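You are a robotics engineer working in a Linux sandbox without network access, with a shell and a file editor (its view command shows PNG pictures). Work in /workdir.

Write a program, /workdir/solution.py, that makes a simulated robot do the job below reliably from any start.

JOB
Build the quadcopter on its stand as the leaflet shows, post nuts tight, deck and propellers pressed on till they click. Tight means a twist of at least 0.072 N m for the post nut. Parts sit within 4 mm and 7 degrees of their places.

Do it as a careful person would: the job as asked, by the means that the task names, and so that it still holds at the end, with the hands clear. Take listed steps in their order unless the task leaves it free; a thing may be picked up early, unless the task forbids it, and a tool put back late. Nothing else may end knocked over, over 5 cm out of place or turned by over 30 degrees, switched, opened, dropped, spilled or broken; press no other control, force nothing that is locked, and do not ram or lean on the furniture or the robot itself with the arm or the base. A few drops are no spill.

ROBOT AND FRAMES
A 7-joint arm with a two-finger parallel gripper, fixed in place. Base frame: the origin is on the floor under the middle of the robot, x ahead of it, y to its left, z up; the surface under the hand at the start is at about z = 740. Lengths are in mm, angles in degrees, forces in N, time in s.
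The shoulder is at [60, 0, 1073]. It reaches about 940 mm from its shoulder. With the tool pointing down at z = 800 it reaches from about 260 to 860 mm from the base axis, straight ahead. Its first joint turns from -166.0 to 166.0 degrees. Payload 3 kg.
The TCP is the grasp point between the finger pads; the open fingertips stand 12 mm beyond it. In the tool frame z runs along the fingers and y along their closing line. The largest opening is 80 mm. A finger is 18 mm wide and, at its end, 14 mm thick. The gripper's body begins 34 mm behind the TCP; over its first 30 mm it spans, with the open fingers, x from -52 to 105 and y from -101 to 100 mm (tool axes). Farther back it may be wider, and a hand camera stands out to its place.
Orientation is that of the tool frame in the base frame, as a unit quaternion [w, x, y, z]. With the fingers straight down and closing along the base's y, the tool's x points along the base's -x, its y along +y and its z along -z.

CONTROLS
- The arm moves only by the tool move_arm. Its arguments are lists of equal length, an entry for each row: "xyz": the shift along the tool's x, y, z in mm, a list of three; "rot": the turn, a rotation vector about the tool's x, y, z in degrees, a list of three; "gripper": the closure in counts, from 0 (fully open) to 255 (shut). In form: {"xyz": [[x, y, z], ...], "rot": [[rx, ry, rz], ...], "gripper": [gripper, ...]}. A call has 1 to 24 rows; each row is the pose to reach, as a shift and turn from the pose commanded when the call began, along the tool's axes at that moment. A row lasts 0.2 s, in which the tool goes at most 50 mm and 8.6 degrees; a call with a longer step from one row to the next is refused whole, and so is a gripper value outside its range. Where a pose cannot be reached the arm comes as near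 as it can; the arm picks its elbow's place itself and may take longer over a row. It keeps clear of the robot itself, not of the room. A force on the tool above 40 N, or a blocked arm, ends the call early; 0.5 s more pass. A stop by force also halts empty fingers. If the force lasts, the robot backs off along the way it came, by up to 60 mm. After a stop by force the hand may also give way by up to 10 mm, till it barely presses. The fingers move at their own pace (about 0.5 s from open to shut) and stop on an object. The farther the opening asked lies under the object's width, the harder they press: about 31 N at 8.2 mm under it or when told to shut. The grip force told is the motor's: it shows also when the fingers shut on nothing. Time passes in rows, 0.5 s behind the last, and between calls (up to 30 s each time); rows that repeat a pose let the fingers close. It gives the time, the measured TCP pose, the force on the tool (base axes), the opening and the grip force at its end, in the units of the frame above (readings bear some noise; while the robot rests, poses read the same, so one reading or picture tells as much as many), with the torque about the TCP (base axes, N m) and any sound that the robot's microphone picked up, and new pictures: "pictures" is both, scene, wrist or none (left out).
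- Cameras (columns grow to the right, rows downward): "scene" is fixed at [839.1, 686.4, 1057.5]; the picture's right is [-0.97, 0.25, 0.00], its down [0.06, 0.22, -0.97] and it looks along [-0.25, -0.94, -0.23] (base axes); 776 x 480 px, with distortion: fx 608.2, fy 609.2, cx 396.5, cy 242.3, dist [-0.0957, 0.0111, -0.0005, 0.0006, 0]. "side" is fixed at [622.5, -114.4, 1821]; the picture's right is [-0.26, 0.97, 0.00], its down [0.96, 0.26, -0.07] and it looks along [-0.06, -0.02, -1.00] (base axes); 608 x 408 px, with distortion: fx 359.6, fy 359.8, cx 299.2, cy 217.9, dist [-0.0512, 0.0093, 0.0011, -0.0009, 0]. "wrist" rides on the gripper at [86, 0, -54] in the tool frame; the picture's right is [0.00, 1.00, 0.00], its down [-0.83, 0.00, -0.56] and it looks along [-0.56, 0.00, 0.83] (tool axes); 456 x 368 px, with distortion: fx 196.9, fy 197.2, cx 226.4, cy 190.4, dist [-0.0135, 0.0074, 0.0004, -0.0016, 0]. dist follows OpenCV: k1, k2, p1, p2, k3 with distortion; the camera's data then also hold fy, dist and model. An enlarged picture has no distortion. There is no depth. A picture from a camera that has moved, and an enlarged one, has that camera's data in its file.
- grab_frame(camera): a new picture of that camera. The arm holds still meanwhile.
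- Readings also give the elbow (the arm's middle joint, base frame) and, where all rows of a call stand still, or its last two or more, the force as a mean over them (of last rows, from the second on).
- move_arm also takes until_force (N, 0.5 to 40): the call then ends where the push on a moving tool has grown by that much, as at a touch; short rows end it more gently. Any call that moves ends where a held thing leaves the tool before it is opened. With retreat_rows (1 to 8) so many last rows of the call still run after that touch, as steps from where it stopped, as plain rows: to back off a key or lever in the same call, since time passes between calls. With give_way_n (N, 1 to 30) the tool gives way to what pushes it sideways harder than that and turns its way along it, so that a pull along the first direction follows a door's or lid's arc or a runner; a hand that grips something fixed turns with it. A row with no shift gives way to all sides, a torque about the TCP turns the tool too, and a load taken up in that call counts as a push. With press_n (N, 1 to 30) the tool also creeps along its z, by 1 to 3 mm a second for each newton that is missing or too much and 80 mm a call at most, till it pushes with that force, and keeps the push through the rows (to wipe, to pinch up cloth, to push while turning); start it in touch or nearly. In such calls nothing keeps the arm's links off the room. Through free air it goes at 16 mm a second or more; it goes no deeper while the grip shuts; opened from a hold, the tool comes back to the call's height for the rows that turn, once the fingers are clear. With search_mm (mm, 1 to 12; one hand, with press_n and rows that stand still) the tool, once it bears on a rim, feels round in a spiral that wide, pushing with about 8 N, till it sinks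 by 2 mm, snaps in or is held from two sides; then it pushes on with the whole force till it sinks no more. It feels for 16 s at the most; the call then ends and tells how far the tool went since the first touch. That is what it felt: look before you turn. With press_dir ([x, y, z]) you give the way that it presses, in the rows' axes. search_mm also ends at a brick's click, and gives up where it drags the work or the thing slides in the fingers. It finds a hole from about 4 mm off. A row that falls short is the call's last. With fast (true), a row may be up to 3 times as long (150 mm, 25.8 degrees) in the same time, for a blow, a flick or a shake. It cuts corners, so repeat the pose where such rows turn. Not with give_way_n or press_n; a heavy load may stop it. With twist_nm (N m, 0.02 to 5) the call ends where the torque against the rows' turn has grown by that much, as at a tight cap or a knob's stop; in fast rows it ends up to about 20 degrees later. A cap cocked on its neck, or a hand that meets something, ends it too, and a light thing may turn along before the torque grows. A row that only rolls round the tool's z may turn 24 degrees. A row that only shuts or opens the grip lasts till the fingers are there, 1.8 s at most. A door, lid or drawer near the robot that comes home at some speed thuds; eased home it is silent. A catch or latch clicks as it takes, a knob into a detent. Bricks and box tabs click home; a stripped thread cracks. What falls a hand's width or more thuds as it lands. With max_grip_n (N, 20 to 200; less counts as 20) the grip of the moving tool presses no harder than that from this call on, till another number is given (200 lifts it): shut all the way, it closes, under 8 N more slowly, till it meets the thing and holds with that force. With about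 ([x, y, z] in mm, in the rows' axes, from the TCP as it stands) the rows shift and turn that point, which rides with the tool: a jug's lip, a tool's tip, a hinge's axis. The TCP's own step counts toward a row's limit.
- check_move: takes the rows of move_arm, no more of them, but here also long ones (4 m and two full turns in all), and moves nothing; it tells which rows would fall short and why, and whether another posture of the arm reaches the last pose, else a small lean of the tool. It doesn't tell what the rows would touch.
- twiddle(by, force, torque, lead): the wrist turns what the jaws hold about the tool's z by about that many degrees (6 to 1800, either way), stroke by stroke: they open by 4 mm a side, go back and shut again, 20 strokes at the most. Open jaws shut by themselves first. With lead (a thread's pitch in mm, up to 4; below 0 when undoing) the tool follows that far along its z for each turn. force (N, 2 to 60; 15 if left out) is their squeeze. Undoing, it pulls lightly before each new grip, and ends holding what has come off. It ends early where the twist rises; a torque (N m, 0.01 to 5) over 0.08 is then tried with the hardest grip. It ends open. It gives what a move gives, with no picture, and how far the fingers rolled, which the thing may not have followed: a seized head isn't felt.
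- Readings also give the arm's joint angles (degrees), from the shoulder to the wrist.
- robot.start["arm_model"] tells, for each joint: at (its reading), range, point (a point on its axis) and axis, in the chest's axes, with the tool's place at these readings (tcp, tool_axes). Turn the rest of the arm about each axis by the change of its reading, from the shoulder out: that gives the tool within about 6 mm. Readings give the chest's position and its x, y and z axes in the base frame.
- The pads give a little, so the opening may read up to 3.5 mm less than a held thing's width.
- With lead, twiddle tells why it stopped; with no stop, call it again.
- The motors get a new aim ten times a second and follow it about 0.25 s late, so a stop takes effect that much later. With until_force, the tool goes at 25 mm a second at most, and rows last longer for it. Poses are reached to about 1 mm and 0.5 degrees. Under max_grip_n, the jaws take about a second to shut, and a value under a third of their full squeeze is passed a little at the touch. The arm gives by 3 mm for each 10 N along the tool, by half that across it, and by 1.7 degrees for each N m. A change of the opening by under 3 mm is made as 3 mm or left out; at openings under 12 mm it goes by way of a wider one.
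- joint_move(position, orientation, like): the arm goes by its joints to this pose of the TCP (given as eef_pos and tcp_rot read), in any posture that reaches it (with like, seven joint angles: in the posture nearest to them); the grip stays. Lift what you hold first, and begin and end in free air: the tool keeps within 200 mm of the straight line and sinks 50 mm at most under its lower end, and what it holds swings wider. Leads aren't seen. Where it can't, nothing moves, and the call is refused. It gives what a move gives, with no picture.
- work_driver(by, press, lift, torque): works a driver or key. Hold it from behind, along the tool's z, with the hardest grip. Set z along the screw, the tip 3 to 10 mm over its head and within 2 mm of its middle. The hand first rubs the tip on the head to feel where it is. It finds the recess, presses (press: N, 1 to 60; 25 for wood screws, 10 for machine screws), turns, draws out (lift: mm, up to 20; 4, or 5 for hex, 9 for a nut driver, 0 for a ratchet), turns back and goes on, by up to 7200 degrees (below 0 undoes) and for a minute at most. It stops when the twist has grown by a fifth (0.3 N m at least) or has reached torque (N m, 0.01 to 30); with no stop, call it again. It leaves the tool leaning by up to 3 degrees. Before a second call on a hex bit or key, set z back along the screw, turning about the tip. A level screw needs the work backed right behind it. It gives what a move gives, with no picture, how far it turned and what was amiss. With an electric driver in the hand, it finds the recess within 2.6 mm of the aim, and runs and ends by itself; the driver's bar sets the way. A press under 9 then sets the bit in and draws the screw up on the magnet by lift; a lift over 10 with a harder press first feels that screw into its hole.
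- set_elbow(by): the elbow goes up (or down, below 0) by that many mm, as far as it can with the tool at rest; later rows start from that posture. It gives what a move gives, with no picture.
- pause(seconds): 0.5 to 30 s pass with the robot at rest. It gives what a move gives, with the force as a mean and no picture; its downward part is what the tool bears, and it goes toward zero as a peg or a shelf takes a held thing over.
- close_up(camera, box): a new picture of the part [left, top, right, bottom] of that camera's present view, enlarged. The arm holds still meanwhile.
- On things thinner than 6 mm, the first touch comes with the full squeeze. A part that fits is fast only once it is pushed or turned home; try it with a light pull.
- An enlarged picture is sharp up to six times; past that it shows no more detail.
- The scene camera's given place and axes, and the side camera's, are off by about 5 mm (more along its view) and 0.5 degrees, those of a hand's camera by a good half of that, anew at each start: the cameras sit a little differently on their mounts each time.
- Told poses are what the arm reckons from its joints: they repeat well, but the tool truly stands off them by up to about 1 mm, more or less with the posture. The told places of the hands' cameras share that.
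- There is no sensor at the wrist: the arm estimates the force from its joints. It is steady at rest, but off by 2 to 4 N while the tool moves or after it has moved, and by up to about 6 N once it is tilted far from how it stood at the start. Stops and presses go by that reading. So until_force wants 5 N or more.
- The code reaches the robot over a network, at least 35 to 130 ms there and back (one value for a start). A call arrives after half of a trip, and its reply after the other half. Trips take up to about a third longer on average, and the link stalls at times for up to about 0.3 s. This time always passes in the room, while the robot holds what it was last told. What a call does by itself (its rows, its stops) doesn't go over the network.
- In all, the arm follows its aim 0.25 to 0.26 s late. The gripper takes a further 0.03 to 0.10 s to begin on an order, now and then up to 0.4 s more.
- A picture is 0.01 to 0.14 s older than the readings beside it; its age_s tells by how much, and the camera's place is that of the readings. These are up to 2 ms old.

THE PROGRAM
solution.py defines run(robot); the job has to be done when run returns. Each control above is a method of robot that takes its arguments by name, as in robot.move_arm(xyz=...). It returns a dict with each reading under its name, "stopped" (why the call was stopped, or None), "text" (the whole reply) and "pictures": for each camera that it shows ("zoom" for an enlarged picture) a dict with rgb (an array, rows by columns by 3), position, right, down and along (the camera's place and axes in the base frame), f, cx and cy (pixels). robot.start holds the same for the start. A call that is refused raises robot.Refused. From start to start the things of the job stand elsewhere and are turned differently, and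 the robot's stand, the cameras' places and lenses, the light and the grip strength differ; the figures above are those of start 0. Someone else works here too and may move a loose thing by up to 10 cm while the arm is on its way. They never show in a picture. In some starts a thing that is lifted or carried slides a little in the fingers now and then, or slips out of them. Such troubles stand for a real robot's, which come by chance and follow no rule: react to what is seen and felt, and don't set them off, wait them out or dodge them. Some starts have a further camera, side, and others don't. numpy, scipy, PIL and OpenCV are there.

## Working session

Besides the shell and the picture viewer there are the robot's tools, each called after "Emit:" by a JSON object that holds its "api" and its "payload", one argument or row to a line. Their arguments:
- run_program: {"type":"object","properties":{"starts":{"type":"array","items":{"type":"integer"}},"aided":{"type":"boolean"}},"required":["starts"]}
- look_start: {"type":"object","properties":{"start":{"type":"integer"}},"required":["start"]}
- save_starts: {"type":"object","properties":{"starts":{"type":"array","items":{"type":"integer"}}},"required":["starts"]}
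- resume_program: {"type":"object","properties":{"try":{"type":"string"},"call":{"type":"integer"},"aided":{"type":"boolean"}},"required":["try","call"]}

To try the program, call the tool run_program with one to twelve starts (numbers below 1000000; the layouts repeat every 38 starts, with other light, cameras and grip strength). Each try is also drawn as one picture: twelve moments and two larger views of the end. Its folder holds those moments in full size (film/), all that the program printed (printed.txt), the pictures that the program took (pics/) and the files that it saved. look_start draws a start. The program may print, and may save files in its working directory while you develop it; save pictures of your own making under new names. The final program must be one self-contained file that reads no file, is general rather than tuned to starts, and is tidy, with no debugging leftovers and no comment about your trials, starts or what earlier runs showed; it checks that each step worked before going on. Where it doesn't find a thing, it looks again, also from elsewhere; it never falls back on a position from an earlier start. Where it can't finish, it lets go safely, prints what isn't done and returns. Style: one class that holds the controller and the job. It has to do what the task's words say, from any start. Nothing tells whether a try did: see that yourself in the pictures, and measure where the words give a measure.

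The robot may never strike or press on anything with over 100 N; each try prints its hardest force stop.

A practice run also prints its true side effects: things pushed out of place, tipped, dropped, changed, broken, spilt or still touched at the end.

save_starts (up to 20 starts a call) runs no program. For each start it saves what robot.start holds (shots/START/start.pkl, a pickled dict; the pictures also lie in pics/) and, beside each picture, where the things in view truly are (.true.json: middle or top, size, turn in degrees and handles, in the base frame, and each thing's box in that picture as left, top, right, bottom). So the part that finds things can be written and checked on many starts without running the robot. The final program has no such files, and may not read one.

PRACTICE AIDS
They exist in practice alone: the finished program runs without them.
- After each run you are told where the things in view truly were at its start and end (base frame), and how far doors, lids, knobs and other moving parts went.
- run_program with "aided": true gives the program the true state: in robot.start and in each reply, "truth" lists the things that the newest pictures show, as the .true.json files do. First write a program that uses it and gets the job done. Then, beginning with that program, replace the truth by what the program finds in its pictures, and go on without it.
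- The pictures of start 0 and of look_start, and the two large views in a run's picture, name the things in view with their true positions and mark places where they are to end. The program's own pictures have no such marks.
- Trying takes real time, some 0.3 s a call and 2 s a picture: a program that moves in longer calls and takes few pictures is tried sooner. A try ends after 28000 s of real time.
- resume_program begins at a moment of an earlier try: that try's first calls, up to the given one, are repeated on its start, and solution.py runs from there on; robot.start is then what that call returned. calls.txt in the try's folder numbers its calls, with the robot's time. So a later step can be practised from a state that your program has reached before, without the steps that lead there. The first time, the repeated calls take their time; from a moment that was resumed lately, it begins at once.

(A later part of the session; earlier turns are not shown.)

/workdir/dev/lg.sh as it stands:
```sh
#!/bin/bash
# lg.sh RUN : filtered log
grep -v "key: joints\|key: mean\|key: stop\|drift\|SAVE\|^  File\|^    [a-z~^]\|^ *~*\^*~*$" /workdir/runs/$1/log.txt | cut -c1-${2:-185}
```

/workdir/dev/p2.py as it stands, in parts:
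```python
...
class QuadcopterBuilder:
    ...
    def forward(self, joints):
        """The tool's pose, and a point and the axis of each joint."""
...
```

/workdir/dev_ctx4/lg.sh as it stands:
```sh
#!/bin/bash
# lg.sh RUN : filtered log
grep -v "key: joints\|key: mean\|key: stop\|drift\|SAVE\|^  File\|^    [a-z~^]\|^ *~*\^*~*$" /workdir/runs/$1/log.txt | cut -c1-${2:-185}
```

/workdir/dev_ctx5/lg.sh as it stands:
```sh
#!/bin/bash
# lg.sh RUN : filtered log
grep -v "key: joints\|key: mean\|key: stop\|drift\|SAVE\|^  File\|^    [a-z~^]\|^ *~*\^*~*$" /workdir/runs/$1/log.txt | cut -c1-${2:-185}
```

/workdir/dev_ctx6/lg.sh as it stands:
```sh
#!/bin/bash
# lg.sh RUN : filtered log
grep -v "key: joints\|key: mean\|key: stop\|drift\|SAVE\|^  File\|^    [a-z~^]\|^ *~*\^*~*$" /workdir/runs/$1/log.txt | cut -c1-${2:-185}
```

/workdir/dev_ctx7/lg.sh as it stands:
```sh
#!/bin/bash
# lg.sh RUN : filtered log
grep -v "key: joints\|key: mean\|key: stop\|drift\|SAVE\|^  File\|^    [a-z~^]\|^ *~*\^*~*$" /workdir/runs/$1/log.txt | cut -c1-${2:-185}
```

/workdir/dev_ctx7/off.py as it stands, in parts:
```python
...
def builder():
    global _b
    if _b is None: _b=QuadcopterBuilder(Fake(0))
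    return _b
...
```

View /tmp/a.png

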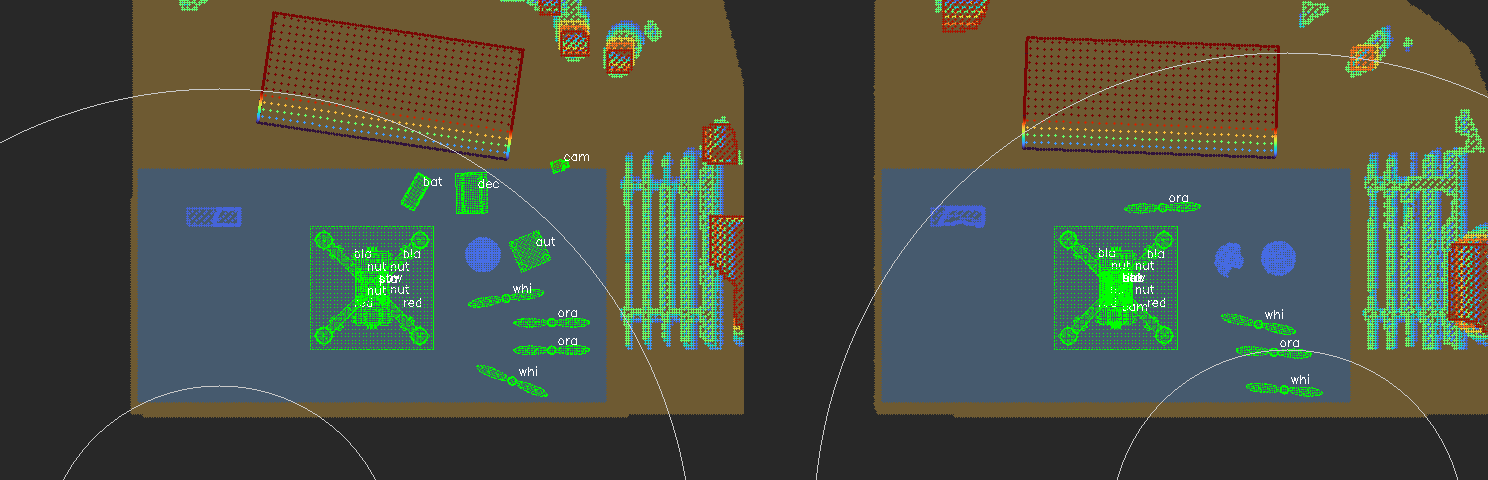

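```bash
cd /workdir; dev/lg.sh 024_start54 220 | grep -v "descend left\|  held\|  base\|twiddle" | sed -n '1,/INSTALL camera/p' | head -48; dev/lg.sh 024_start49 170 | sed -n '/^\[126/,/^\[145/p'; dev/lg.sh 024_start54 170 | sed -n '/^\[349/,/^\[362/p'
```

```text
[50 t64] pads True 0.96 mount [-0.42 -1.36  4.42  0.    0.06  0.15] table 740.0
[50 t64] pads True 0.95 mount [-0.41 -1.36  4.39  0.    0.06  0.16] table 740.0
[50 t64] pads True 0.96 mount [-0.4  -1.89  4.62 -0.35  0.07  0.18] table 739.89
[50 t64] pads True 0.96 mount [-0.4  -2.02  4.69 -0.42  0.07  0.19] table 739.62
[50 t64] 18 things
[50 t64] == INSTALL plate
[56 t79] locate plate [-216.76 -311.23   -0.25] yaw -129.1 tilt 0.1 moved 0.7 fits 3 shown 0.89 o001
[56 t79] grasp plate grip [-1.79  0.   15.09] yaw -0 lean 30 w 55.8 o 65.8
[89 t119]   inserted [ 0.14  0.05  0.13  0.02  0.33 -0.17]
[98 t132] inspect plate True [ 0.7  -0.5  -0.77 -0.55 -0.29 -0.3 ] shown 0.85 o009 
[98 t132] == INSTALL red arm
[99 t135] REFUSED joint_move it found no way there; nothing moved from [ 77.2   0.4  10.3 152.1 -25.4  24.9 -99.6] [ 82.2 432.7 883.5] to {'position': [-67.88, 341.65, 900.21], 'orientation': [-0.03, 0.96, 0.25, 0.13], '
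[99 t135] REFUSED joint_move it found no way there; nothing moved from [ 77.2   0.4  10.3 152.1 -25.4  24.9 -99.6] [ 82.2 432.7 883.5] to {'position': [-67.88, 341.65, 900.21], 'orientation': [-0.03, 0.96, 0.25, 0.13], '
[99 t135] REFUSED joint_move it found no way there; nothing moved from [ 77.2   0.4  10.3 152.1 -25.4  24.9 -99.6] [ 82.2 432.7 883.5] to {'position': [-67.88, 341.65, 900.21], 'orientation': [-0.03, 0.96, 0.25, 0.13], '
[99 t135] REFUSED joint_move it found no way there; nothing moved from [ 77.2   0.4  10.3 152.1 -25.4  24.9 -99.6] [ 82.2 432.7 883.5] to {'position': [-67.88, 341.65, 900.21], 'orientation': [-0.03, 0.96, 0.25, 0.13], '
[99 t135] REFUSED joint_move it found no way there; nothing moved from [ 77.2   0.4  10.3 152.1 -25.4  24.9 -99.6] [ 82.2 432.7 883.5] to {'position': [-67.88, 341.65, 900.21], 'orientation': [-0.03, 0.96, 0.25, 0.13], '
[100 t137] REFUSED joint_move it found no way there; nothing moved from [  77.4   -3.9   10.9  152.2  -20.6   28.5 -103.7] [ 82.6 432.4 908.7] to {'position': [-67.88, 341.65, 909.54], 'orientation': [-0.03, 0.96, 0.25, 
[101 t138] REFUSED joint_move it found no way there; nothing moved from [  84.4  -15.     5.3  149.4  -13.8   42.  -110.4] [ 82.7 432.1 990.1] to {'position': [-67.88, 341.65, 989.54], 'orientation': [-0.03, 0.96, 0.25, 
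[102 t140] REFUSED joint_move it found no way there; nothing moved from [  85.   -22.     5.2  143.3  -10.6   54.8 -114.2] [  82.9  431.9 1069.4] to {'position': [-67.88, 341.65, 1069.53], 'orientation': [-0.03, 0.96, 0.
[105 t145] REFUSED joint_move it found no way there; nothing moved from [ 99.6  -6.1  13.4 136.1 -14.2  50.5 -71.8] [-103.   455.9 1006.1] to {'position': [-67.88, 341.65, 900.21], 'orientation': [-0.03, 0.96, 0.25, 0.13
[108 t150] REFUSED joint_move it found no way there; nothing moved from [102.4  -6.   10.8 136.1 -14.8  50.5 -71.1] [-105.   455.4 1005.5] to {'position': [-67.88, 341.65, 900.21], 'orientation': [-0.03, 0.96, 0.25, 0.13
[111 t154] REFUSED joint_move it found no way there; nothing moved from [ 97.9  -6.1  15.1 135.9 -13.7  50.7 -72. ] [-104.1  456.3 1007. ] to {'position': [-67.88, 341.65, 900.21], 'orientation': [-0.03, 0.96, 0.25, 0.13
[114 t159] REFUSED joint_move it found no way there; nothing moved from [100.8  -5.9  12.3 136.  -14.5  50.6 -71.3] [-104.1  456.5 1005.7] to {'position': [-67.88, 341.65, 900.21], 'orientation': [-0.03, 0.96, 0.25, 0.13
[117 t165] REFUSED joint_move it found no way there; nothing moved from [ 96.3  -6.   16.7 135.8 -13.5  50.9 -72.1] [-104.1  456.  1006.6] to {'position': [-67.88, 341.65, 900.21], 'orientation': [-0.03, 0.96, 0.25, 0.13
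[120 t171] REFUSED joint_move it found no way there; nothing moved from [ 99.9  -6.9  13.5 135.9 -13.3  51.6 -73. ] [-106.2  453.  1012.4] to {'position': [-67.88, 341.65, 909.54], 'orientation': [-0.03, 0.96, 0.25, 0.13
[122 t175] REFUSED joint_move it found no way there; nothing moved from [ 98.2   0.   17.5 110.   -0.2  70.1 -80.2] [-182.   504.4 1128.4] to {'position': [-67.88, 341.65, 989.54], 'orientation': [-0.03, 0.96, 0.25, 0.13
[124 t180] REFUSED joint_move it found no way there; nothing moved from [ 94.9   0.   22.  109.9   0.1  70.2 -84.8] [-193.1  498.8 1128.1] to {'position': [-67.88, 341.65, 1069.53], 'orientation': [-0.03, 0.96, 0.25, 0.1
[124 t180] locate red arm [  78.93 -326.76   -0.01] yaw -29.0 tilt 2.0 moved 0.0 fits 0 shown 0.23 o010
[124 t180] SETBACK no clear way to a pose
[126 t183] REFUSED joint_move it found no way there; nothing moved from [ 94.9   0.1  22.1 109.9   0.1  70.2 -84.6] [-194.4  498.2 1128.2] to {'position': [-71.41, 349.08, 900.21], 'orientation': [-0.02, 0.97, 0.19, 0.13
[126 t183] REFUSED joint_move it found no way there; nothing moved from [ 94.9   0.1  22.1 109.9   0.1  70.2 -84.6] [-194.4  498.2 1128.2] to {'position': [-71.41, 349.08, 900.21], 'orientation': [-0.02, 0.97, 0.19, 0.13
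[126 t183] REFUSED joint_move it found no way there; nothing moved from [ 94.9   0.1  22.1 109.9   0.1  70.2 -84.6] [-194.4  498.2 1128.2] to {'position': [-71.41, 349.08, 900.21], 'orientation': [-0.02, 0.97, 0.19, 0.13
[126 t183] REFUSED joint_move it found no way there; nothing moved from [ 94.9   0.1  22.1 109.9   0.1  70.2 -84.6] [-194.4  498.2 1128.2] to {'position': [-71.41, 349.08, 900.21], 'orientation': [-0.02, 0.97, 0.19, 0.13
[126 t183] REFUSED joint_move it found no way there; nothing moved from [ 94.9   0.1  22.1 109.9   0.1  70.2 -84.6] [-194.4  498.2 1128.2] to {'position': [-71.41, 349.08, 900.21], 'orientation': [-0.02, 0.97, 0.19, 0.13
[126 t183] REFUSED joint_move it found no way there; nothing moved from [ 94.9   0.1  22.1 109.9   0.1  70.2 -84.6] [-194.4  498.2 1128.2] to {'position': [-71.41, 349.08, 909.54], 'orientation': [-0.02, 0.97, 0.19, 0.13
[126 t183] REFUSED joint_move it found no way there; nothing moved from [ 94.9   0.1  22.1 109.9   0.1  70.2 -84.6] [-194.4  498.2 1128.2] to {'position': [-71.41, 349.08, 989.54], 'orientation': [-0.02, 0.97, 0.19, 0.13
[126 t183] REFUSED joint_move it found no way there; nothing moved from [ 94.9   0.1  22.1 109.9   0.1  70.2 -84.6] [-194.4  498.2 1128.2] to {'position': [-71.41, 349.08, 1069.54], 'orientation': [-0.02, 0.97, 0.19, 0.1
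[128 t190] REFUSED joint_move it found no way there; nothing moved from [ 89.2  -0.1  24.4 110.1   0.   69.9 -64.8] [-164.3  512.5 1128.4] to {'position': [-71.41, 349.08, 900.21], 'orientation': [-0.02, 0.97, 0.19, 0.13
[130 t195] REFUSED joint_move it found no way there; nothing moved from [ 84.9  -0.3  28.7 110.3   0.1  69.7 -64.7] [-164.5  511.6 1128.3] to {'position': [-71.41, 349.08, 900.21], 'orientation': [-0.02, 0.97, 0.19, 0.13
[132 t199] REFUSED joint_move it found no way there; nothing moved from [ 80.7   0.1  33.1 109.8  -0.1  70.3 -64.4] [-165.3  511.6 1128.5] to {'position': [-71.41, 349.08, 900.21], 'orientation': [-0.02, 0.97, 0.19, 0.13
[135 t206] REFUSED joint_move it found no way there; nothing moved from [ 76.4  -0.2  37.2 110.3   0.1  69.6 -64.7] [-164.5  512.5 1128.1] to {'position': [-71.41, 349.08, 900.21], 'orientation': [-0.02, 0.97, 0.19, 0.13
[138 t213] REFUSED joint_move it found no way there; nothing moved from [ 72.6  -0.1  41.  110.1   0.3  69.9 -64.8] [-164.5  512.5 1128.3] to {'position': [-71.41, 349.08, 900.21], 'orientation': [-0.02, 0.97, 0.19, 0.13
[141 t221] REFUSED joint_move it found no way there; nothing moved from [ 69.4  -0.1  44.6 110.1  -0.1  70.  -66. ] [-167.2  510.9 1128.1] to {'position': [-71.41, 349.08, 909.54], 'orientation': [-0.02, 0.97, 0.19, 0.13
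[144 t227] REFUSED joint_move it found no way there; nothing moved from [ 67.5  -0.2  48.3 110.1   0.3  69.9 -72.9] [-184.1  502.7 1128.3] to {'position': [-71.41, 349.08, 989.54], 'orientation': [-0.02, 0.97, 0.19, 0.13
[147 t234] REFUSED joint_move it found no way there; nothing moved from [ 65.7  -0.3  51.3 110.2   0.   70.  -76.9] [-194.2  497.8 1128.5] to {'position': [-128.33, 426.14, 1099.74], 'orientation': [-0.02, 0.98, 0.14, 0.
[147 t234] locate red arm [  78.93 -326.76   -0.01] yaw -29.0 tilt 2.0 moved 0.0 fits 0 shown 0.23 o011
[147 t234] SETBACK no clear way to a pose
[149 t237] REFUSED joint_move it found no way there; nothing moved from [ 87.   -4.2  28.4 133.4 -12.1  53.3 -68.2] [-125.1  453.4 1003.6] to {'position': [-73.75, 356.54, 900.21], 'orientation': [-0.02, 0.98, 0.12, 0.13
[126 t152]   base plate [ 0.19 -0.23 -0.03  0.    0.02  0.01] shown 0.79 o015
[128 t155]    STOP: stopped in row 11: the force on the tool passed its limit at 40 N (the readings are from after the s F [ 0.4 -1.1  1. ] w 12.9 at [40.45 40.62 39.24] 
[128 t155]   descend left -0.26 err [ 0.49  0.13  0.26 -0.17 -0.07  0.13] F [ 0.4 -1.1  1. ]
[128 t155]   inserted [-0.46  0.14  3.75  0.17 -0.07 -0.13]
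[135 t164] inspect red arm True [-0.54 -0.35 -0.71  0.59 -0.71  0.2 ] shown 0.70 o016 
[135 t164] == INSTALL red arm
[141 t171] locate red arm [141.94 -55.84   1.07] yaw -119.0 tilt 0.1 moved 2.0 fits 11 shown 0.81 o017
[141 t171] grasp red arm grip [-0.   0.  13.2] yaw -0 lean 0 w 14.2 o 24.2
[150 t182]   descend left -0.01 err [ 0.19  0.63  0.01  0.1   0.06 -0.12] F [ 1.3 -0.4  0.2]
[153 t185]   held red arm w 12.9 d [-0.02 -0.37  0.28] dp [-0.7  -0.19  1.32] fits 43 shown 0.78 o018 
[157 t191]   held red arm w 12.9 d [ 0.02 -0.1   0.05] dp [-0.04 -0.02  0.02] fits 43 shown 0.71 o019 
[158 t191]   base plate [-0.36 -0.1  -0.1   0.   -0.   -0.09] shown 0.86 o020
[161 t194]   held red arm w 12.9 d [ 0.03 -0.12  0.03] dp [ 0.1   0.08 -0.06] fits 43 shown 0.74 o021 
[162 t194]   base plate [-0.47  0.05  0.02  0.   -0.   -0.01] shown 0.83 o022
[163 t198]   descend left 0.0 err [ 0.03  0.65 -0.    0.15  0.11  0.33] F [ 0.  -1.7 -0.3]
[163 t198]   inserted [-0.06  0.62  1.5  -0.16  0.11 -0.33]
[170 t206] inspect red arm True [ 0.8   0.35 -0.44 -0.62 -0.55  0.32] shown 0.71 o023 
[170 t206] == INSTALL black arm
[176 t213] locate lying nut [-31.4  118.7   -0.62] yaw -29.2 tilt 0.1 moved 2.2 fits 20 shown 0.94 o024
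[176 t213] DRAG lying nut [-31.4  118.7   -0.62] yaw -29.2 tilt 0.1 tool [-26.09 115.78  26.87] yaw 120.8 tilt 0.1
[180 t226]   descend left 1.63 err [ 0.83  0.7  -1.63 -0.06 -0.1  -0.1 ] F [ 1.1 -1.1  2. ]
[184 t235]   dragged to [-12.51 129.98  -0.66] yaw -29.2 tilt 0.1
[190 t243] locate black arm [ 104.3  -201.24    0.19] yaw 172.3 tilt 0.1 moved 1.5 fits 11 shown 0.82 o025
[190 t243] grasp black arm grip [-0.   0.  13.2] yaw -0 lean 0 w 14.2 o 24.2
[199 t253]   descend left -0.08 err [-0.35 -0.05  0.08 -0.33  0.25 -0.29] F [0.6 0.6 0.8]
[202 t256]   held black arm w 12.9 d [-0.01 -0.07  0.3 ] dp [-0.12  0.01  0.03] fits 43 shown 0.75 o026 
[207 t262]   held black arm w 12.9 d [-0.02 -0.12 -0.09] dp [-0.11  0.11 -0.  ] fits 1 shown 0.76 o027 
[208 t262]   base plate [ 0.91  0.2   0.03 -0.    0.01  0.05] shown 0.88 o028
[211 t265]   held black arm w 12.9 d [-0.01 -0.1  -0.11] dp [ 0.05  0.02 -0.03] fits 43 shown 0.69 o029 
[212 t265]   base plate [-0.06 -0.44 -0.07 -0.01  0.03 -0.06] shown 0.86 o030
[213 t268]   descend left 0.08 err [-0.65 -0.21 -0.09 -0.26  0.02  0.17] F [ 1.6 -0.6 -0.5]
[213 t268]   inserted [ 0.63 -0.17  4.08  0.26  0.02 -0.17]
[220 t275] inspect black arm True [-0.37 -1.08  1.27 -2.5   0.49 -1.22] shown 0.63 o031 
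[220 t275] == INSTALL black arm
[227 t285] locate black arm [-118.2  -328.76    1.04] yaw 17.2 tilt 0.1 moved 0.5 fits 11 shown 0.69 o032
[227 t285] grasp black arm grip [54.9  0.  20. ] yaw -0 lean 0 w 27.2 o 37.2
[236 t299]   descend left -0.6 err [ 0.24  0.11  0.6  -0.19 -0.26  0.14] F [ 2.  -0.4  1. ]
[239 t301]   held black arm w 26.6 d [0.04 0.13 0.38] dp [0.18 0.18 0.01] fits 1 shown 0.77 o033 
[244 t307]   held black arm w 26.6 d [0.02 0.23 0.1 ] dp [-0.57 -0.05  0.05] fits 1 shown 0.78 o034 
[246 t313]   descend left 0.43 err [-0.02  0.35 -0.43 -0.    0.15 -0.01] F [-0.1  0.4  1.6]
[248 t316] set down black arm [  -9.4  -278.77    0.02] yaw 16.4 tilt 0.1
[256 t322] locate black arm [  -9.62 -278.54    0.96] yaw 16.5 tilt 0.1 moved 1.0 fits 11 shown 0.82 o035
[256 t322] grasp black arm grip [-0.   0.  13.2] yaw -0 lean 0 w 14.2 o 24.2
[265 t333]   descend left 0.06 err [-0.43  0.96 -0.06 -0.2   0.55  0.07] F [0.5 1.5 0.8]
[268 t336]   held black arm w 12.9 d [-0.02 -0.19  0.1 ] dp [ 0.37 -0.18  0.02] fits 1 shown 0.76 o036 
[273 t343]   held black arm w 12.9 d [ 0.01 -0.24  0.09] dp [-0.02 -0.16 -0.01] fits 43 shown 0.70 o037 
[274 t343]   base plate [-0.12  0.71  0.1  -0.    0.01  0.06] shown 0.90 o038
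[277 t347]   held black arm w 12.9 d [ 0.02 -0.08  0.01] dp [ 0.13  0.   -0.01] fits 43 shown 0.68 o039 
[278 t347]   base plate [-0.32  0.14  0.15  0.    0.   -0.  ] shown 0.89 o040
[281 t350]   base plate [ 0.01 -0.01  0.02  0.   -0.    0.01] shown 0.88 o041
[284 t352]   base plate [ 0.05  0.04  0.07 -0.    0.01 -0.03] shown 0.87 o042
[286 t356]   descend left 0.2 err [ 0.65  0.31 -0.19  0.24  0.28  0.  ] F [-0.4  0.5 -0.2]
[286 t356]   inserted [-0.73  0.27  3.71 -0.24  0.28  0.  ]
[293 t363] inspect black arm True [-0.54  0.7   0.17 -0.3  -0.85  0.48] shown 0.69 o043 
[293 t363] == INSTALL power board
[299 t371] locate power board [-56.33 177.1    9.72] yaw 178.1 tilt 0.1 moved 0.5 fits 3 shown 0.92 o044
[299 t371] grasp power board grip [-0.  -0.   9.5] yaw 90 lean 0 w 53.9 o 63.9
[308 t383]   descend left 0.13 err [ 0.1   0.02 -0.13  0.4  -0.25 -0.01] F [ 0.9 -0.7 -0.1]
[311 t386]   held power board w 52.8 d [-0.1  -0.23  0.23] dp [ 0.04 -0.03  0.61] fits 43 shown 0.86 o045 
[317 t394]   held power board w 52.8 d [-0.06  0.04 -0.1 ] dp [ 0.06  0.02 -0.04] fits 1 shown 0.83 o046 
[318 t394]   base plate [ 0.44 -0.06 -0.1  -0.    0.01 -0.06] shown 0.89 o047
[321 t397]   held power board w 52.8 d [-0.   -0.13  0.02] dp [ 0.2   0.   -0.02] fits 1 shown 0.84 o048 
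[322 t397]   base plate [-0.04 -0.04  0.06 -0.   -0.   -0.06] shown 0.84 o049
[324 t401]   descend left 1.35 err [ 0.11  0.81 -1.35  0.19 -0.37  0.23] F [1.  1.3 3.4]
[324 t401]   inserted [-0.79 -0.04  0.35  0.37 -0.19 -0.23]
[331 t410] inspect power board True [-0.8  -0.55  0.53  0.57 -0.06  0.08] shown 0.83 o050 
[331 t410] == INSTALL nut
[338 t423] locate lying nut [138.92 438.8   -1.09] yaw 151.3 tilt 0.1 moved 2.3 fits 20 shown 0.96 o051
[338 t423] grasp lying nut grip [-1.24  0.   15.42] yaw -0 lean 15 w 14 o 24
[348 t437]   descend left -0.19 err [ 0.06 -0.09  0.22  0.19 -0.01  0.32] F [ 0.2 -1.7  0.4]
[351 t440]   held lying nut w 13.3 d [ 0.02  0.03 -0.08] dp [-0.42 -0.1  -0.18] fits 1 shown 0.82 o052 
[360 t452]   held lying nut w 13.3 d [ 0.01  0.01 -0.02] dp [-0.08  0.06 -0.02] fits 1 shown 0.86 o053 
[361 t458]   descend left 0.27 err [-0.03  0.6  -0.28 -0.1  -0.12  0.41] F [0.3 0.  0.3]
[363 t460] set down lying nut [ 165.96 -180.89   -0.01] yaw 171.5 tilt 0.1
[369 t466] locate lying nut [ 165.95 -179.73   -0.72] yaw 171.0 tilt 0.1 moved 1.4 fits 19 shown 0.70 o054
[369 t466] grasp lying nut grip [ 6.12  0.   15.65] yaw -0 lean 45 w 14 o 24
[379 t476]   descend left 0.43 err [ 0.09 -0.06 -0.52  0.21 -0.29 -0.46] F [1.1 0.8 5.1]
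[382 t479]   held lying nut w 12.9 d [-0.07 -0.07  0.03] dp [ 0.3  -0.18  0.31] fits 43 shown 0.72 o055 
< truncated lines 127-407 >
...0.91 o036
[391 t631]   base plate [ 0.17 -0.24 -0.15  0.    0.02 -0.01] shown 0.90 o037
[392 t634]   descend left 0.61 err [-0.09 -0.18 -0.62  0.29  0.12  0.02] F [-0.2 -0.8 -1.8]
[392 t634]   inserted [ 0.03 -0.24  4.62 -0.29  0.12 -0.02]
[399 t642] inspect black arm True [-0.22  0.18  0.78  0.25 -0.96 -0.31] shown 0.76 o038 
[399 t642] == INSTALL black arm
[407 t651] locate black arm [143.75   3.68   0.36] yaw -120.0 tilt 0.1 moved 5.0 fits 3 shown 0.90 o039
[407 t651] grasp black arm grip [-1.24  0.   15.12] yaw -0 lean 15 w 14.2 o 24.2
[416 t663]   descend left 0.33 err [-0.04 -0.34 -0.36 -0.08 -0.11  0.22] F [-0.8 -0.7 -0.2]
[419 t666]   held black arm w 12.5 d [ 0.14  0.01 -0.41] dp [ 0.   -0.09  0.06] fits 43 shown 0.75 o040 
[426 t675]   held black arm w 12.5 d [-0.03 -0.02  0.09] dp [0.02 0.07 0.07] fits 1 shown 0.79 o041 
[427 t675]   base plate [-0.08  0.33  0.13 -0.    0.01  0.03] shown 0.94 o042
[430 t678]   held black arm w 12.5 d [-0.03 -0.04  0.05] dp [ 0.08 -0.03  0.01] fits 1 shown 0.83 o043 
[431 t678]   base plate [-0.29  0.07  0.01  0.    0.01 -0.01] shown 0.92 o044
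[434 t681]   base plate [ 0.28  0.02 -0.07  0.    0.01 -0.02] shown 0.92 o045
[437 t684]   base plate [ 0.15 -0.02 -0.02  0.    0.02  0.03] shown 0.91 o046
[439 t688]   descend left -0.28 err [-0.04  0.05  0.28  0.09 -0.3  -0.24] F [-1.4 -0.4 -1.6]
[439 t688]   inserted [ 0.06  0.07  3.23 -0.02 -0.3   0.26]
[446 t695] inspect black arm True [ 0.02  0.39  0.01  0.47 -0.58  0.45] shown 0.79 o047 
[446 t695] == INSTALL power board
[453 t706] locate power board [-55.29 184.9    9.24] yaw 90.0 tilt 0.1 moved 0.6 fits 3 shown 0.91 o048
[453 t706] grasp power board grip [-0.   0.   9.5] yaw -0 lean 0 w 53.9 o 63.9
[462 t716]   descend left -0.53 err [ 0.25 -0.57  0.53  0.23  0.34  0.13] F [-2.5 -1.7 -2.6]
[465 t719]   held power board w 53.1 d [ 0.12 -0.18  0.02] dp [-0.33  0.01 -0.08] fits 1 shown 0.96 o049 
[471 t728]   held power board w 53.1 d [ 0.12  0.11 -0.08] dp [-0.09 -0.   -0.03] fits 1 shown 0.97 o050 
[472 t728]   base plate [-0.47 -0.52 -0.1   0.   -0.   -0.  ] shown 0.90 o051
[475 t731]   held power board w 53.1 d [ 0.07 -0.02  0.06] dp [0.02 0.02 0.02] fits 1 shown 0.96 o052 
[476 t731]   base plate [ 0.11  0.22 -0.01 -0.   -0.    0.02] shown 0.82 o053
[479 t734]   base plate [ 0.04  0.2  -0.03 -0.    0.    0.01] shown 0.82 o054
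[481 t738]   descend left 1.58 err [-0.49 -0.39 -1.59  0.16 -0.29 -0.01] F [-0.1 -1.2  4.4]
[481 t738]   inserted [ 0.54 -0.43  0.59 -0.16 -0.29  0.01]
[488 t747] inspect power board True [ 0.62 -0.08  0.73 -0.36 -0.45  0.03] shown 0.89 o055 
[488 t747] == INSTALL nut
[495 t757] locate lying nut [149.73 335.47  -0.45] yaw -32.8 tilt 0.1 moved 2.2 fits 19 shown 0.72 o056
[495 t757] grasp lying nut grip [ 6.12  0.   15.65] yaw -0 lean 45 w 14 o 24
[506 t771]   descend left -0.18 err [-0.03 -0.05  0.21 -0.03  0.18  0.04] F [-1.9 -0.6 -0.8]
[509 t774]   held lying nut w 12.9 d [-0.05  0.02  0.03] dp [ 0.08 -0.08 -0.01] fits 1 shown 0.82 o057 
[519 t790]   held nut w 12.9 d [ 0.06  0.01 -0.06] dp [ 0.05  0.22 -0.  ] fits 1 shown 0.85 o058 
[520 t795]   descend left -0.01 err [-0.32  0.95  0.19  0.05  0.38  0.11] F [-1.8  0.3 -1.2]
[522 t798] set down nut [  80. -196.    0.] yaw 7.2 tilt 0.1
[528 t806] locate nut [  77.2  -197.1    -0.45] yaw 44.1 tilt 0.1 moved 3.0 fits 19 shown 0.81 o059
[528 t806] grasp nut grip [-0. -0. 16.] yaw 30 lean 0 w 14 o 24
[537 t820]   descend left 0.23 err [ 0.11  0.09 -0.23  0.11 -0.02  0.05] F [-2.5  0.4 -1.4]
[540 t823]   held nut w 12.5 d [-0.    0.03  0.  ] dp [-0.56  0.   -0.08] fits 1 shown 0.90 o060 
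[544 t831]   held nut w 12.5 d [-0.01  0.    0.  ] dp [-0.04  0.01 -0.01] fits 1 shown 0.89 o061 
[545 t831]   base plate [-0.38 -0.42 -0.02  0.    0.   -0.02] shown 0.81 o062
[548 t834]   held nut w 12.5 d [ 0.01 -0.    0.  ] dp [-0.07 -0.01 -0.01] fits 1 shown 0.86 o063 
[549 t834]   base plate [ 0.21  0.07 -0.09  0.    0.01  0.15] shown 0.79 o064
[551 t839]   descend left 5.83 err [ 0.2  -0.27 -5.83  0.03 -0.21 -0.03] F [-0.7 -0.5 -0.5]
[551 t839]   inserted [ 0.01 -0.32  4.84  0.08 -0.2   0.03]
[552 t897]    key: fingers rolled 1100.0
[552 t897]   twiddle 1800 {'torque': 0.1} (1100.0, False) z 789.6 F [-2.1 -0.8 -1.9]
[553 t972]    STOP: the twist at the wrist rose to the torque asked for F [-0.5 -1.1 -1. ] w 22.1 at [20.52 20.58 49.14] yaw 90.0 tilt 0.1
[553 t972]    key: fingers rolled 1053.0
[553 t972]   twiddle 1800 {'torque': 0.1} (1053.0, True) z 788.7 F [-0.5 -1.1 -1. ]
[559 t980] inspect nut True [-0.39 -0.31  0.58  0.02 -0.04  0.02] shown 0.93 o065 
[559 t980] == INSTALL nut
[565 t988] locate lying nut [ 123.67 -106.32   -0.73] yaw 75.9 tilt 0.1 moved 1.0 fits 4 shown 0.93 o066
[565 t988] grasp lying nut grip [ 6.   0.  13.5] yaw -90 lean 0 w 28.1 o 38.1
[575 t1006]   descend left 0.26 err [-0.17 -0.2  -0.26  0.32 -0.04  0.04] F [-1.7  0.  -2.5]
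[578 t1009]   held lying nut w 28.1 d [0.   0.   0.03] dp [-0.03  0.05 -0.  ] fits 1 shown 0.78 o067 
[582 t1016]   held lying nut w 28.1 d [ 0.01  0.02 -0.07] dp [-0.41  0.02 -0.06] fits 1 shown 0.92 o068 
[584 t1022]   descend left -0.33 err [ 0.77  0.12  0.33 -0.1   0.11 -0.13] F [-0.7 -2.1 -3. ]
[586 t1025] set down lying nut [  91.68 -191.79    0.  ] yaw -44.3 tilt 0.1
[592 t1032] locate lying nut [  92.88 -189.9    -0.7 ] yaw -44.4 tilt 0.1 moved 2.3 fits 4 shown 0.96 o069
[592 t1032] grasp lying nut grip [ 6.12  0.   15.65] yaw -0 lean 45 w 14 o 24
[603 t1046]   descend left 0.11 err [-0.36  0.8  -0.51  0.19  0.13 -0.12] F [-1.3  0.2 -0.9]
[606 t1050]   held lying nut w 12.9 d [-0.08  0.04  0.07] dp [-0.09 -0.06 -0.22] fits 1 shown 0.82 o070 
[617 t1064]   held nut w 12.9 d [-0.05  0.02  0.04] dp [ 0.07  0.05 -0.01] fits 1 shown 0.89 o071 
[619 t1071]   descend left 0.0 err [ 0.42  0.56 -0.22  0.18 -0.38 -0.12] F [-1.3  0.6 -0.7]
[621 t1074] set down nut [  96. -196.    0.] yaw -104.2 tilt 0.1
[628 t1083] locate nut [  97.52 -193.82    0.06] yaw -104.1 tilt 0.1 moved 2.7 fits 3 shown 0.95 o072
[628 t1083] grasp nut grip [-0.  0. 16.] yaw -0 lean 0 w 14 o 24
[637 t1094]   descend left -0.2 err [ 0.14 -0.28  0.2  -0.1   0.13 -0.04] F [-0.2  0.3 -0.6]
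[640 t1097]   held nut w 12.9 d [ 0.   -0.03 -0.  ] dp [0.33 0.04 0.04] fits 1 shown 0.94 o073 
[645 t1103]   held nut w 12.9 d [-0.   -0.02  0.  ] dp [-0.01  0.02  0.01] fits 1 shown 0.93 o074 
[646 t1103]   base plate [ 0.22  0.25  0.3  -0.    0.02 -0.3 ] shown 0.86 o075
[649 t1107]   held nut w 12.9 d [ 0.   -0.01 -0.  ] dp [0.05 0.   0.01] fits 1 shown 0.94 o076 
[650 t1107]   base plate [-0.27  0.22  0.18 -0.   -0.   -0.01] shown 0.84 o077
[652 t1111]   descend left 5.85 err [ 0.52 -0.56 -5.85 -0.39  0.1  -0.36] F [-1.7 -0.3 -1.5]
[652 t1111]   inserted [-0.53 -0.46  4.86  0.39  0.1   0.36]
[653 t1169]    key: fingers rolled 1070.0
[653 t1169]   twiddle 1800 {'torque': 0.1} (1070.0, False) z 789.0 F [-1.4  0.5 -1.3]
[654 t1236]    key: fingers rolled 1080.0
[654 t1236]   twiddle 1800 {'torque': 0.1} (1080.0, False) z 787.3 F [-1.1  0.4 -1.6]
[655 t1256]    STOP: the twist at the wrist rose to the torque asked for F [-0.4 -0.2 -1.8] w 22.1 at [-19.68  20.31  48.18] yaw 90.0 tilt 0.1
[655 t1256]    key: fingers rolled 28.0
[655 t1256]   twiddle 1800 {'torque': 0.1} (28.0, True) z 787.7 F [-0.4 -0.2 -1.8]
[661 t1263] inspect nut True [-0.45  0.71  0.37 -0.26  0.1   0.03] shown 0.93 o078 
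[661 t1263] == INSTALL nut
[667 t1272] locate lying nut [103.37 130.72  -0.7 ] yaw 60.6 tilt 0.1 moved 0.8 fits 20 shown 0.96 o079
[667 t1272] grasp lying nut grip [-0.   0.  13.5] yaw -0 lean 0 w 14 o 24
[676 t1282]   descend left -0.35 err [-0.33  0.15  0.35 -0.03 -0.11 -0.1 ] F [-1.1 -0.1 -1.7]
[679 t1285]   held lying nut w 13.2 d [ 0. -0.  0.] dp [0. 0. 0.] fits 70 shown 0.00 o080 
[686 t1298]   held lying nut w 13.2 d [ 0.    0.03 -0.06] dp [-0.58  0.03 -0.07] fits 1 shown 0.96 o081 
[687 t1303]   descend left -0.22 err [ 0.58  0.67  0.22 -0.26 -0.11 -0.32] F [-1.8 -1.2 -1.1]
[689 t1306] set down lying nut [  91.35 -192.17    0.  ] yaw -39.5 tilt 0.1
[695 t1314] locate lying nut [  92.86 -190.65   -0.62] yaw -38.7 tilt 0.1 moved 2.3 fits 19 shown 0.76 o082
[695 t1314] grasp lying nut grip [ 6.12  0.   15.65] yaw -0 lean 45 w 14 o 24
[706 t1328]   descend left 0.13 err [ 0.37  0.21  0.19 -0.09 -0.06 -0.08] F [-2.1 -2.1 -0.5]
[709 t1331]   held lying nut w 12.9 d [-0.01 -0.02  0.02] dp [0.18 0.05 0.14] fits 1 shown 0.87 o083 
[717 t1343]   held nut w 12.9 d [-0.05  0.02  0.05] dp [ 0.07 -0.05  0.01] fits 1 shown 0.90 o084 
[718 t1349]   descend left 0.0 err [ 0.07  0.96 -0.04 -0.12  0.18  0.04] F [-0.6  0.3 -0.3]
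[720 t1351] set down nut [  96. -196.    0.] yaw 21.1 tilt 0.1
[726 t1360] locate nut [  93.57 -196.54   -0.49] yaw -88.5 tilt 0.1 moved 2.5 fits 13 shown 0.91 o085
[726 t1360] grasp nut grip [-0.  0. 16.] yaw -0 lean 0 w 14 o 24
[736 t1372]   descend left -0.45 err [-0.25  0.14  0.45 -0.46 -0.12 -0.02] F [-1.2 -0.7 -0.1]
[739 t1375]   held nut w 13.2 d [-0.   -0.01  0.  ] dp [ 0.04  0.01 -0.01] fits 1 shown 0.84 o086 
[744 t1382]   held nut w 13.2 d [0.01 0.01 0.  ] dp [-0.06  0.02 -0.02] fits 1 shown 0.87 o087 
[745 t1382]   base plate [ 0.66 -0.45  0.06  0.    0.01  0.7 ] shown 0.86 o088
[748 t1385]   held nut w 13.2 d [-0.01  0.01 -0.  ] dp [ 0.   -0.01 -0.  ] fits 1 shown 0.89 o089 
[749 t1385]   base plate [-0.05  0.58 -0.01  0.    0.01  0.02] shown 0.88 o090
[752 t1388]   base plate [ 0.12 -0.38  0.03  0.    0.   -0.03] shown 0.83 o091
[754 t1392]   descend left 4.82 err [ 0.18 -0.2  -4.82  0.01  0.17  0.01] F [-1.  -2.2 -0.6]
[754 t1392]   inserted [-0.21 -0.2   3.82 -0.01  0.17 -0.01]
[755 t1451]    key: fingers rolled 1070.0
[755 t1451]   twiddle 1800 {'torque': 0.1} (1070.0, False) z 788.0 F [0.4 0.8 0.1]
[756 t1519]    key: fingers rolled 1080.0
[756 t1519]   twiddle 1800 {'torque': 0.1} (1080.0, False) z 786.9 F [-1.5 -2.  -2.1]
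[757 t1542]    STOP: the twist at the wrist rose to the torque asked for F [-1.1 -1.4 -2.2] w 21.8 at [-19.71 -19.39  47.38] yaw 90.0 tilt 0.1
[757 t1542]    key: fingers rolled 52.0
[757 t1542]   twiddle 1800 {'torque': 0.1} (52.0, True) z 786.9 F [-1.1 -1.4 -2.2]
[763 t1548] inspect nut True [ 0.05 -0.77 -0.42 -0.16  0.18  0.07] shown 0.91 o092 
[763 t1548] == INSTALL nut
[769 t1557] locate lying nut [-153.28  -43.98    0.19] yaw 153.3 tilt 0.1 moved 2.6 fits 19 shown 0.84 o093
[769 t1557] grasp lying nut grip [-0.   0.  13.5] yaw -0 lean 0 w 14 o 24
[778 t1569]   descend left 0.22 err [ 0.41 -0.47 -0.22 -0.26 -0.02  0.03] F [ 0.7 -1.2 -1.5]
[781 t1572]   held lying nut w 12.9 d [ 0.    0.01 -0.06] dp [0.11 0.03 0.02] fits 1 shown 0.98 o094 
[788 t1580]   held lying nut w 12.9 d [ 0.    0.02 -0.06] dp [-0.01  0.01  0.01] fits 1 shown 0.93 o095 
[790 t1586]   descend left 0.2 err [-0.16 -0.05 -0.2  -0.14 -0.12 -0.05] F [-1.7 -0.6 -2. ]
[792 t1589] set down lying nut [ -10.13 -194.63   -0.01] yaw -166.9 tilt 0.1
[798 t1596] locate lying nut [ -10.44 -197.35   -0.03] yaw -166.9 tilt 0.1 moved 2.7 fits 19 shown 0.87 o096
[798 t1596] grasp lying nut grip [ 6.12  0.   15.65] yaw -0 lean 45 w 14 o 24
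[808 t1608]   descend left -0.06 err [ 0.03  0.33  0.11 -0.05  0.11  0.18] F [ 0.8 -1.4 -0.3]
[811 t1612]   held lying nut w 12.9 d [ 0.01 -0.02  0.01] dp [0.18 0.11 0.15] fits 1 shown 0.84 o097 
[822 t1625]   held nut w 12.9 d [-0.08  0.03  0.08] dp [ 0.06 -0.06 -0.02] fits 1 shown 0.93 o098 
[824 t1631]   descend left 0.09 err [-0.17 -0.72 -0.01  0.13  0.02 -0.07] F [-1.1 -1.7 -1.9]
[826 t1633] set down nut [ -16. -196.    0.] yaw -167.4 tilt 0.1
[834 t1645] locate nut [ -14.14 -195.1    -0.52] yaw -167.9 tilt 0.1 moved 2.1 fits 3 shown 0.97 o099
[834 t1645] grasp nut grip [-0.  0. 16.] yaw -0 lean 0 w 14 o 24
[843 t1656]   descend left -0.21 err [ 0.01 -0.09  0.21 -0.11  0.23  0.  ] F [-2.5 -1.  -2. ]
[846 t1659]   held nut w 12.9 d [-0.   -0.02 -0.  ] dp [0.25 0.02 0.03] fits 1 shown 0.93 o100 
[850 t1664]   held nut w 12.9 d [-0. -0. -0.] dp [-0.01  0.01  0.  ] fits 1 shown 0.89 o101 
[851 t1664]   base plate [ 0.09  0.68  0.03  0.    0.   -0.23] shown 0.84 o102
[854 t1669]   held nut w 12.9 d [ 0.  0. -0.] dp [-0.07  0.01 -0.01] fits 1 shown 0.93 o103 
[855 t1669]   base plate [-0.04  0.13 -0.01 -0.    0.    0.05] shown 0.74 o104
[858 t1672]   base plate [ 0.22 -0.1  -0.06 -0.    0.   -0.07] shown 0.74 o105
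[861 t1674]   base plate [-0.25 -0.03 -0.01  0.   -0.    0.05] shown 0.74 o106
[863 t1678]   descend left 5.07 err [ 0.37 -0.04 -5.06 -0.   -0.34 -0.03] F [ 0.1 -1.1  0.2]
[863 t1678]   inserted [-0.25 -0.05  4.07  0.   -0.34  0.03]
[864 t1738]    key: fingers rolled 1070.0
[864 t1738]   twiddle 1800 {'torque': 0.1} (1070.0, False) z 788.4 F [-2.9 -1.6  0.8]
[865 t1804]    key: fingers rolled 1080.0
[865 t1804]   twiddle 1800 {'torque': 0.1} (1080.0, False) z 786.8 F [-0.5 -1.8 -2. ]
[866 t1825]    STOP: the twist at the wrist rose to the torque asked for F [-1.6 -1.4 -2. ] w 21.4 at [ 20.99 -19.12  47.24] yaw 90.0 tilt 0.1
[866 t1825]    key: fingers rolled 28.0
[866 t1825]   twiddle 1800 {'torque': 0.1} (28.0, True) z 786.8 F [-1.6 -1.4 -2. ]
[872 t1832] inspect nut True [ 0.24  0.21 -0.01 -0.27  0.11 -0.  ] shown 0.92 o107 
[872 t1832] == INSTALL camera
[879 t1845] locate camera [-202.73  309.64   -0.39] yaw 107.1 tilt 0.1 moved 1.1 fits 4 shown 0.99 o108
[879 t1845] SETBACK the fingers have no room at the camera
[887 t1876] locate camera [-202.61  309.51   -0.09] yaw 107.1 tilt 0.1 moved 0.3 fits 3 shown 0.98 o109
[887 t1876] SETBACK the fingers have no room at the camera
[894 t1906] locate camera [-202.83  309.49   -0.39] yaw 107.1 tilt 0.1 moved 0.4 fits 4 shown 0.99 o110
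[894 t1906] SETBACK the fingers have no room at the camera
[895 t1925] SURVEY ['plate', 'red arm', 'black arm', 'power board', 'nut', 'lying nut', 'camera', 'autopilot', 'deck', 'battery', 'white propeller', 'orange propeller']
[921 t1953]   surveyed 8
[928 t1969] locate camera [-202.95  309.42   -0.39] yaw 107.1 tilt 0.1 moved 0.6 fits 4 shown 0.99 o111
[928 t1969] SETBACK the fingers have no room at the camera
[935 t1999] locate camera [-202.74  309.68   -0.14] yaw 107.2 tilt 0.1 moved 0.4 fits 3 shown 0.96 o112
[935 t1999] SETBACK the fingers have no room at the camera
[942 t2027] locate camera [-202.82  309.57   -0.39] yaw 107.2 tilt 0.1 moved 0.3 fits 4 shown 0.99 o113
[942 t2027] SETBACK the fingers have no room at the camera
[943 t2046] SURVEY ['plate', 'red arm', 'black arm', 'power board', 'nut', 'lying nut', 'camera', 'autopilot', 'deck', 'battery', 'white propeller', 'orange propeller']
[969 t2076]   surveyed 8
[975 t2095] locate camera [-202.75  309.62   -0.18] yaw 106.9 tilt 0.1 moved 0.6 fits 3 shown 0.97 o114
[975 t2095] SETBACK the fingers have no room at the camera
[982 t2125] locate camera [-202.45  309.73    0.02] yaw 107.0 tilt 0.1 moved 0.4 fits 3 shown 0.99 o115
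[982 t2125] SETBACK the fingers have no room at the camera
[984 t2147] END 10 1, the hardest at 40 N
```

```bash
cd /workdir; cat > /tmp/t14.py <<'E'
import glob,re,numpy as np
np.set_printoptions(precision=0,suppress=True,linewidth=200)
for f in sorted(glob.glob('/workdir/runs/0[12]*/log.txt')):
    seen=[]
    for l in open(f):
        if 'REFUSED' in l:
            m=re.search(r"REFUSED (\w+) (.*?) from \[(.*?)\].*'position': (\[.*?\]).*'like': (\[.*?\])",l)
            if not m: print(f,l[:150]); continue
            like=np.array(eval(m[5]))
            if not any(abs(like-s).max()<8 for s in seen):
                seen.append(like); print(f.split('/')[3],m[2][:22],'from',np.array(m[3].split(),float),'pos',np.array(eval(m[4])),'like',like)
E
python3 /tmp/t14.py | head -30; cat > /tmp/t15.py <<'E'
from off import *
np.set_printoptions(precision=1,suppress=True,linewidth=200)
b=builder(); print(b.arm['range'].tolist()); T,P,A=b.forward(np.array([0,0,0,90,0,90,0.])); print(P,A,T[:3,3],T[:3,:3])
E
dev/py /tmp/t15.py; grep -c REFUSED runs/024*/log.txt
```

```text
024_start54 it found no way there; from [  77.    0.   10.  152.  -25.   25. -100.] pos [-68. 342. 900.] like [113. -12.   0. 162. -29.  32. -71.]
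024_start54 it found no way there; from [  84.  -15.    5.  149.  -14.   42. -110.] pos [-68. 342. 990.] like [116. -26.   0. 159. -20.  48. -80.]
024_start54 it found no way there; from [  85.  -22.    5.  143.  -11.   55. -114.] pos [ -68.  342. 1070.] like [117. -33.   0. 152. -17.  62. -85.]
024_start54 it found no way there; from [ 66.  -0.  51. 110.   0.  70. -77.] pos [-128.  426. 1100.] like [ 91. -15.  26. 130.  -8.  67. -77.]
024_start54 it found no way there; from [ 87.  -4.  28. 133. -12.  53. -68.] pos [-74. 357. 900.] like [114.  -8.   0. 157. -25.  37. -59.]
024_start54 it found no way there; from [ 87.  -4.  28. 133. -12.  53. -68.] pos [-74. 357. 990.] like [116. -21.   0. 153. -19.  52. -66.]
024_start54 it found no way there; from [109.  -8.   7. 128. -12.  63. -70.] pos [ -74.  357. 1070.] like [117. -27.   0. 146. -16.  65. -70.]
024_start54 it found no way there; from [100.   0.  15. 110.  -0.  70. -87.] pos [-115.  431. 1066.] like [108. -14.   8. 135. -10.  58. -87.]
024_start54 it found no way there; from [ 67.  -0.  50. 110.   0.  70. -75.] pos [-152.  410. 1086.] like [ 97. -13.  25. 129. -11.  69. -66.]
024_start54 it found no way there; from [ 55.   0.  42. 110.  -0.  70. -65.] pos [-270.  452. 1128.] like [126.   0.   0. 110.   0.  70. -56.]
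[[-164.0, 164.0], [-99.0, 99.0], [-164.0, 164.0], [6.0, 174.0], [-164.0, 164.0], [-33.0, 179.0], [-209.0, 119.0]]
[[  60.1    0.1 1073. ]
 [  60.1    0.1 1073. ]
 [  60.1    0.  1389. ]
 [ 142.5    0.1 1389. ]
 [ 526.5    0.1 1471.6]
 [ 526.5    0.1 1471.6]
 [ 614.6    0.1 1364.6]] [[ 0.  0.  1.]
 [ 0.  1.  0.]
 [-0. -0.  1.]
 [-0.  1.  0.]
 [ 1.  0.  0.]
 [-0.  1. -0.]
 [ 0.  0. -1.]] [ 614.6    0.1 1264.6] [[-1. -0.  0.]
 [-0.  1.  0.]
 [-0.  0. -1.]]
runs/024_start26/log.txt:0
runs/024_start27/log.txt:0
runs/024_start30/log.txt:0
runs/024_start49/log.txt:0
runs/024_start50/log.txt:0
runs/024_start51/log.txt:0
runs/024_start53/log.txt:0
runs/024_start54/log.txt:112
runs/024_start55/log.txt:0
runs/024_start56/log.txt:0
runs/024_start57/log.txt:0
runs/024_start58/log.txt:0
```

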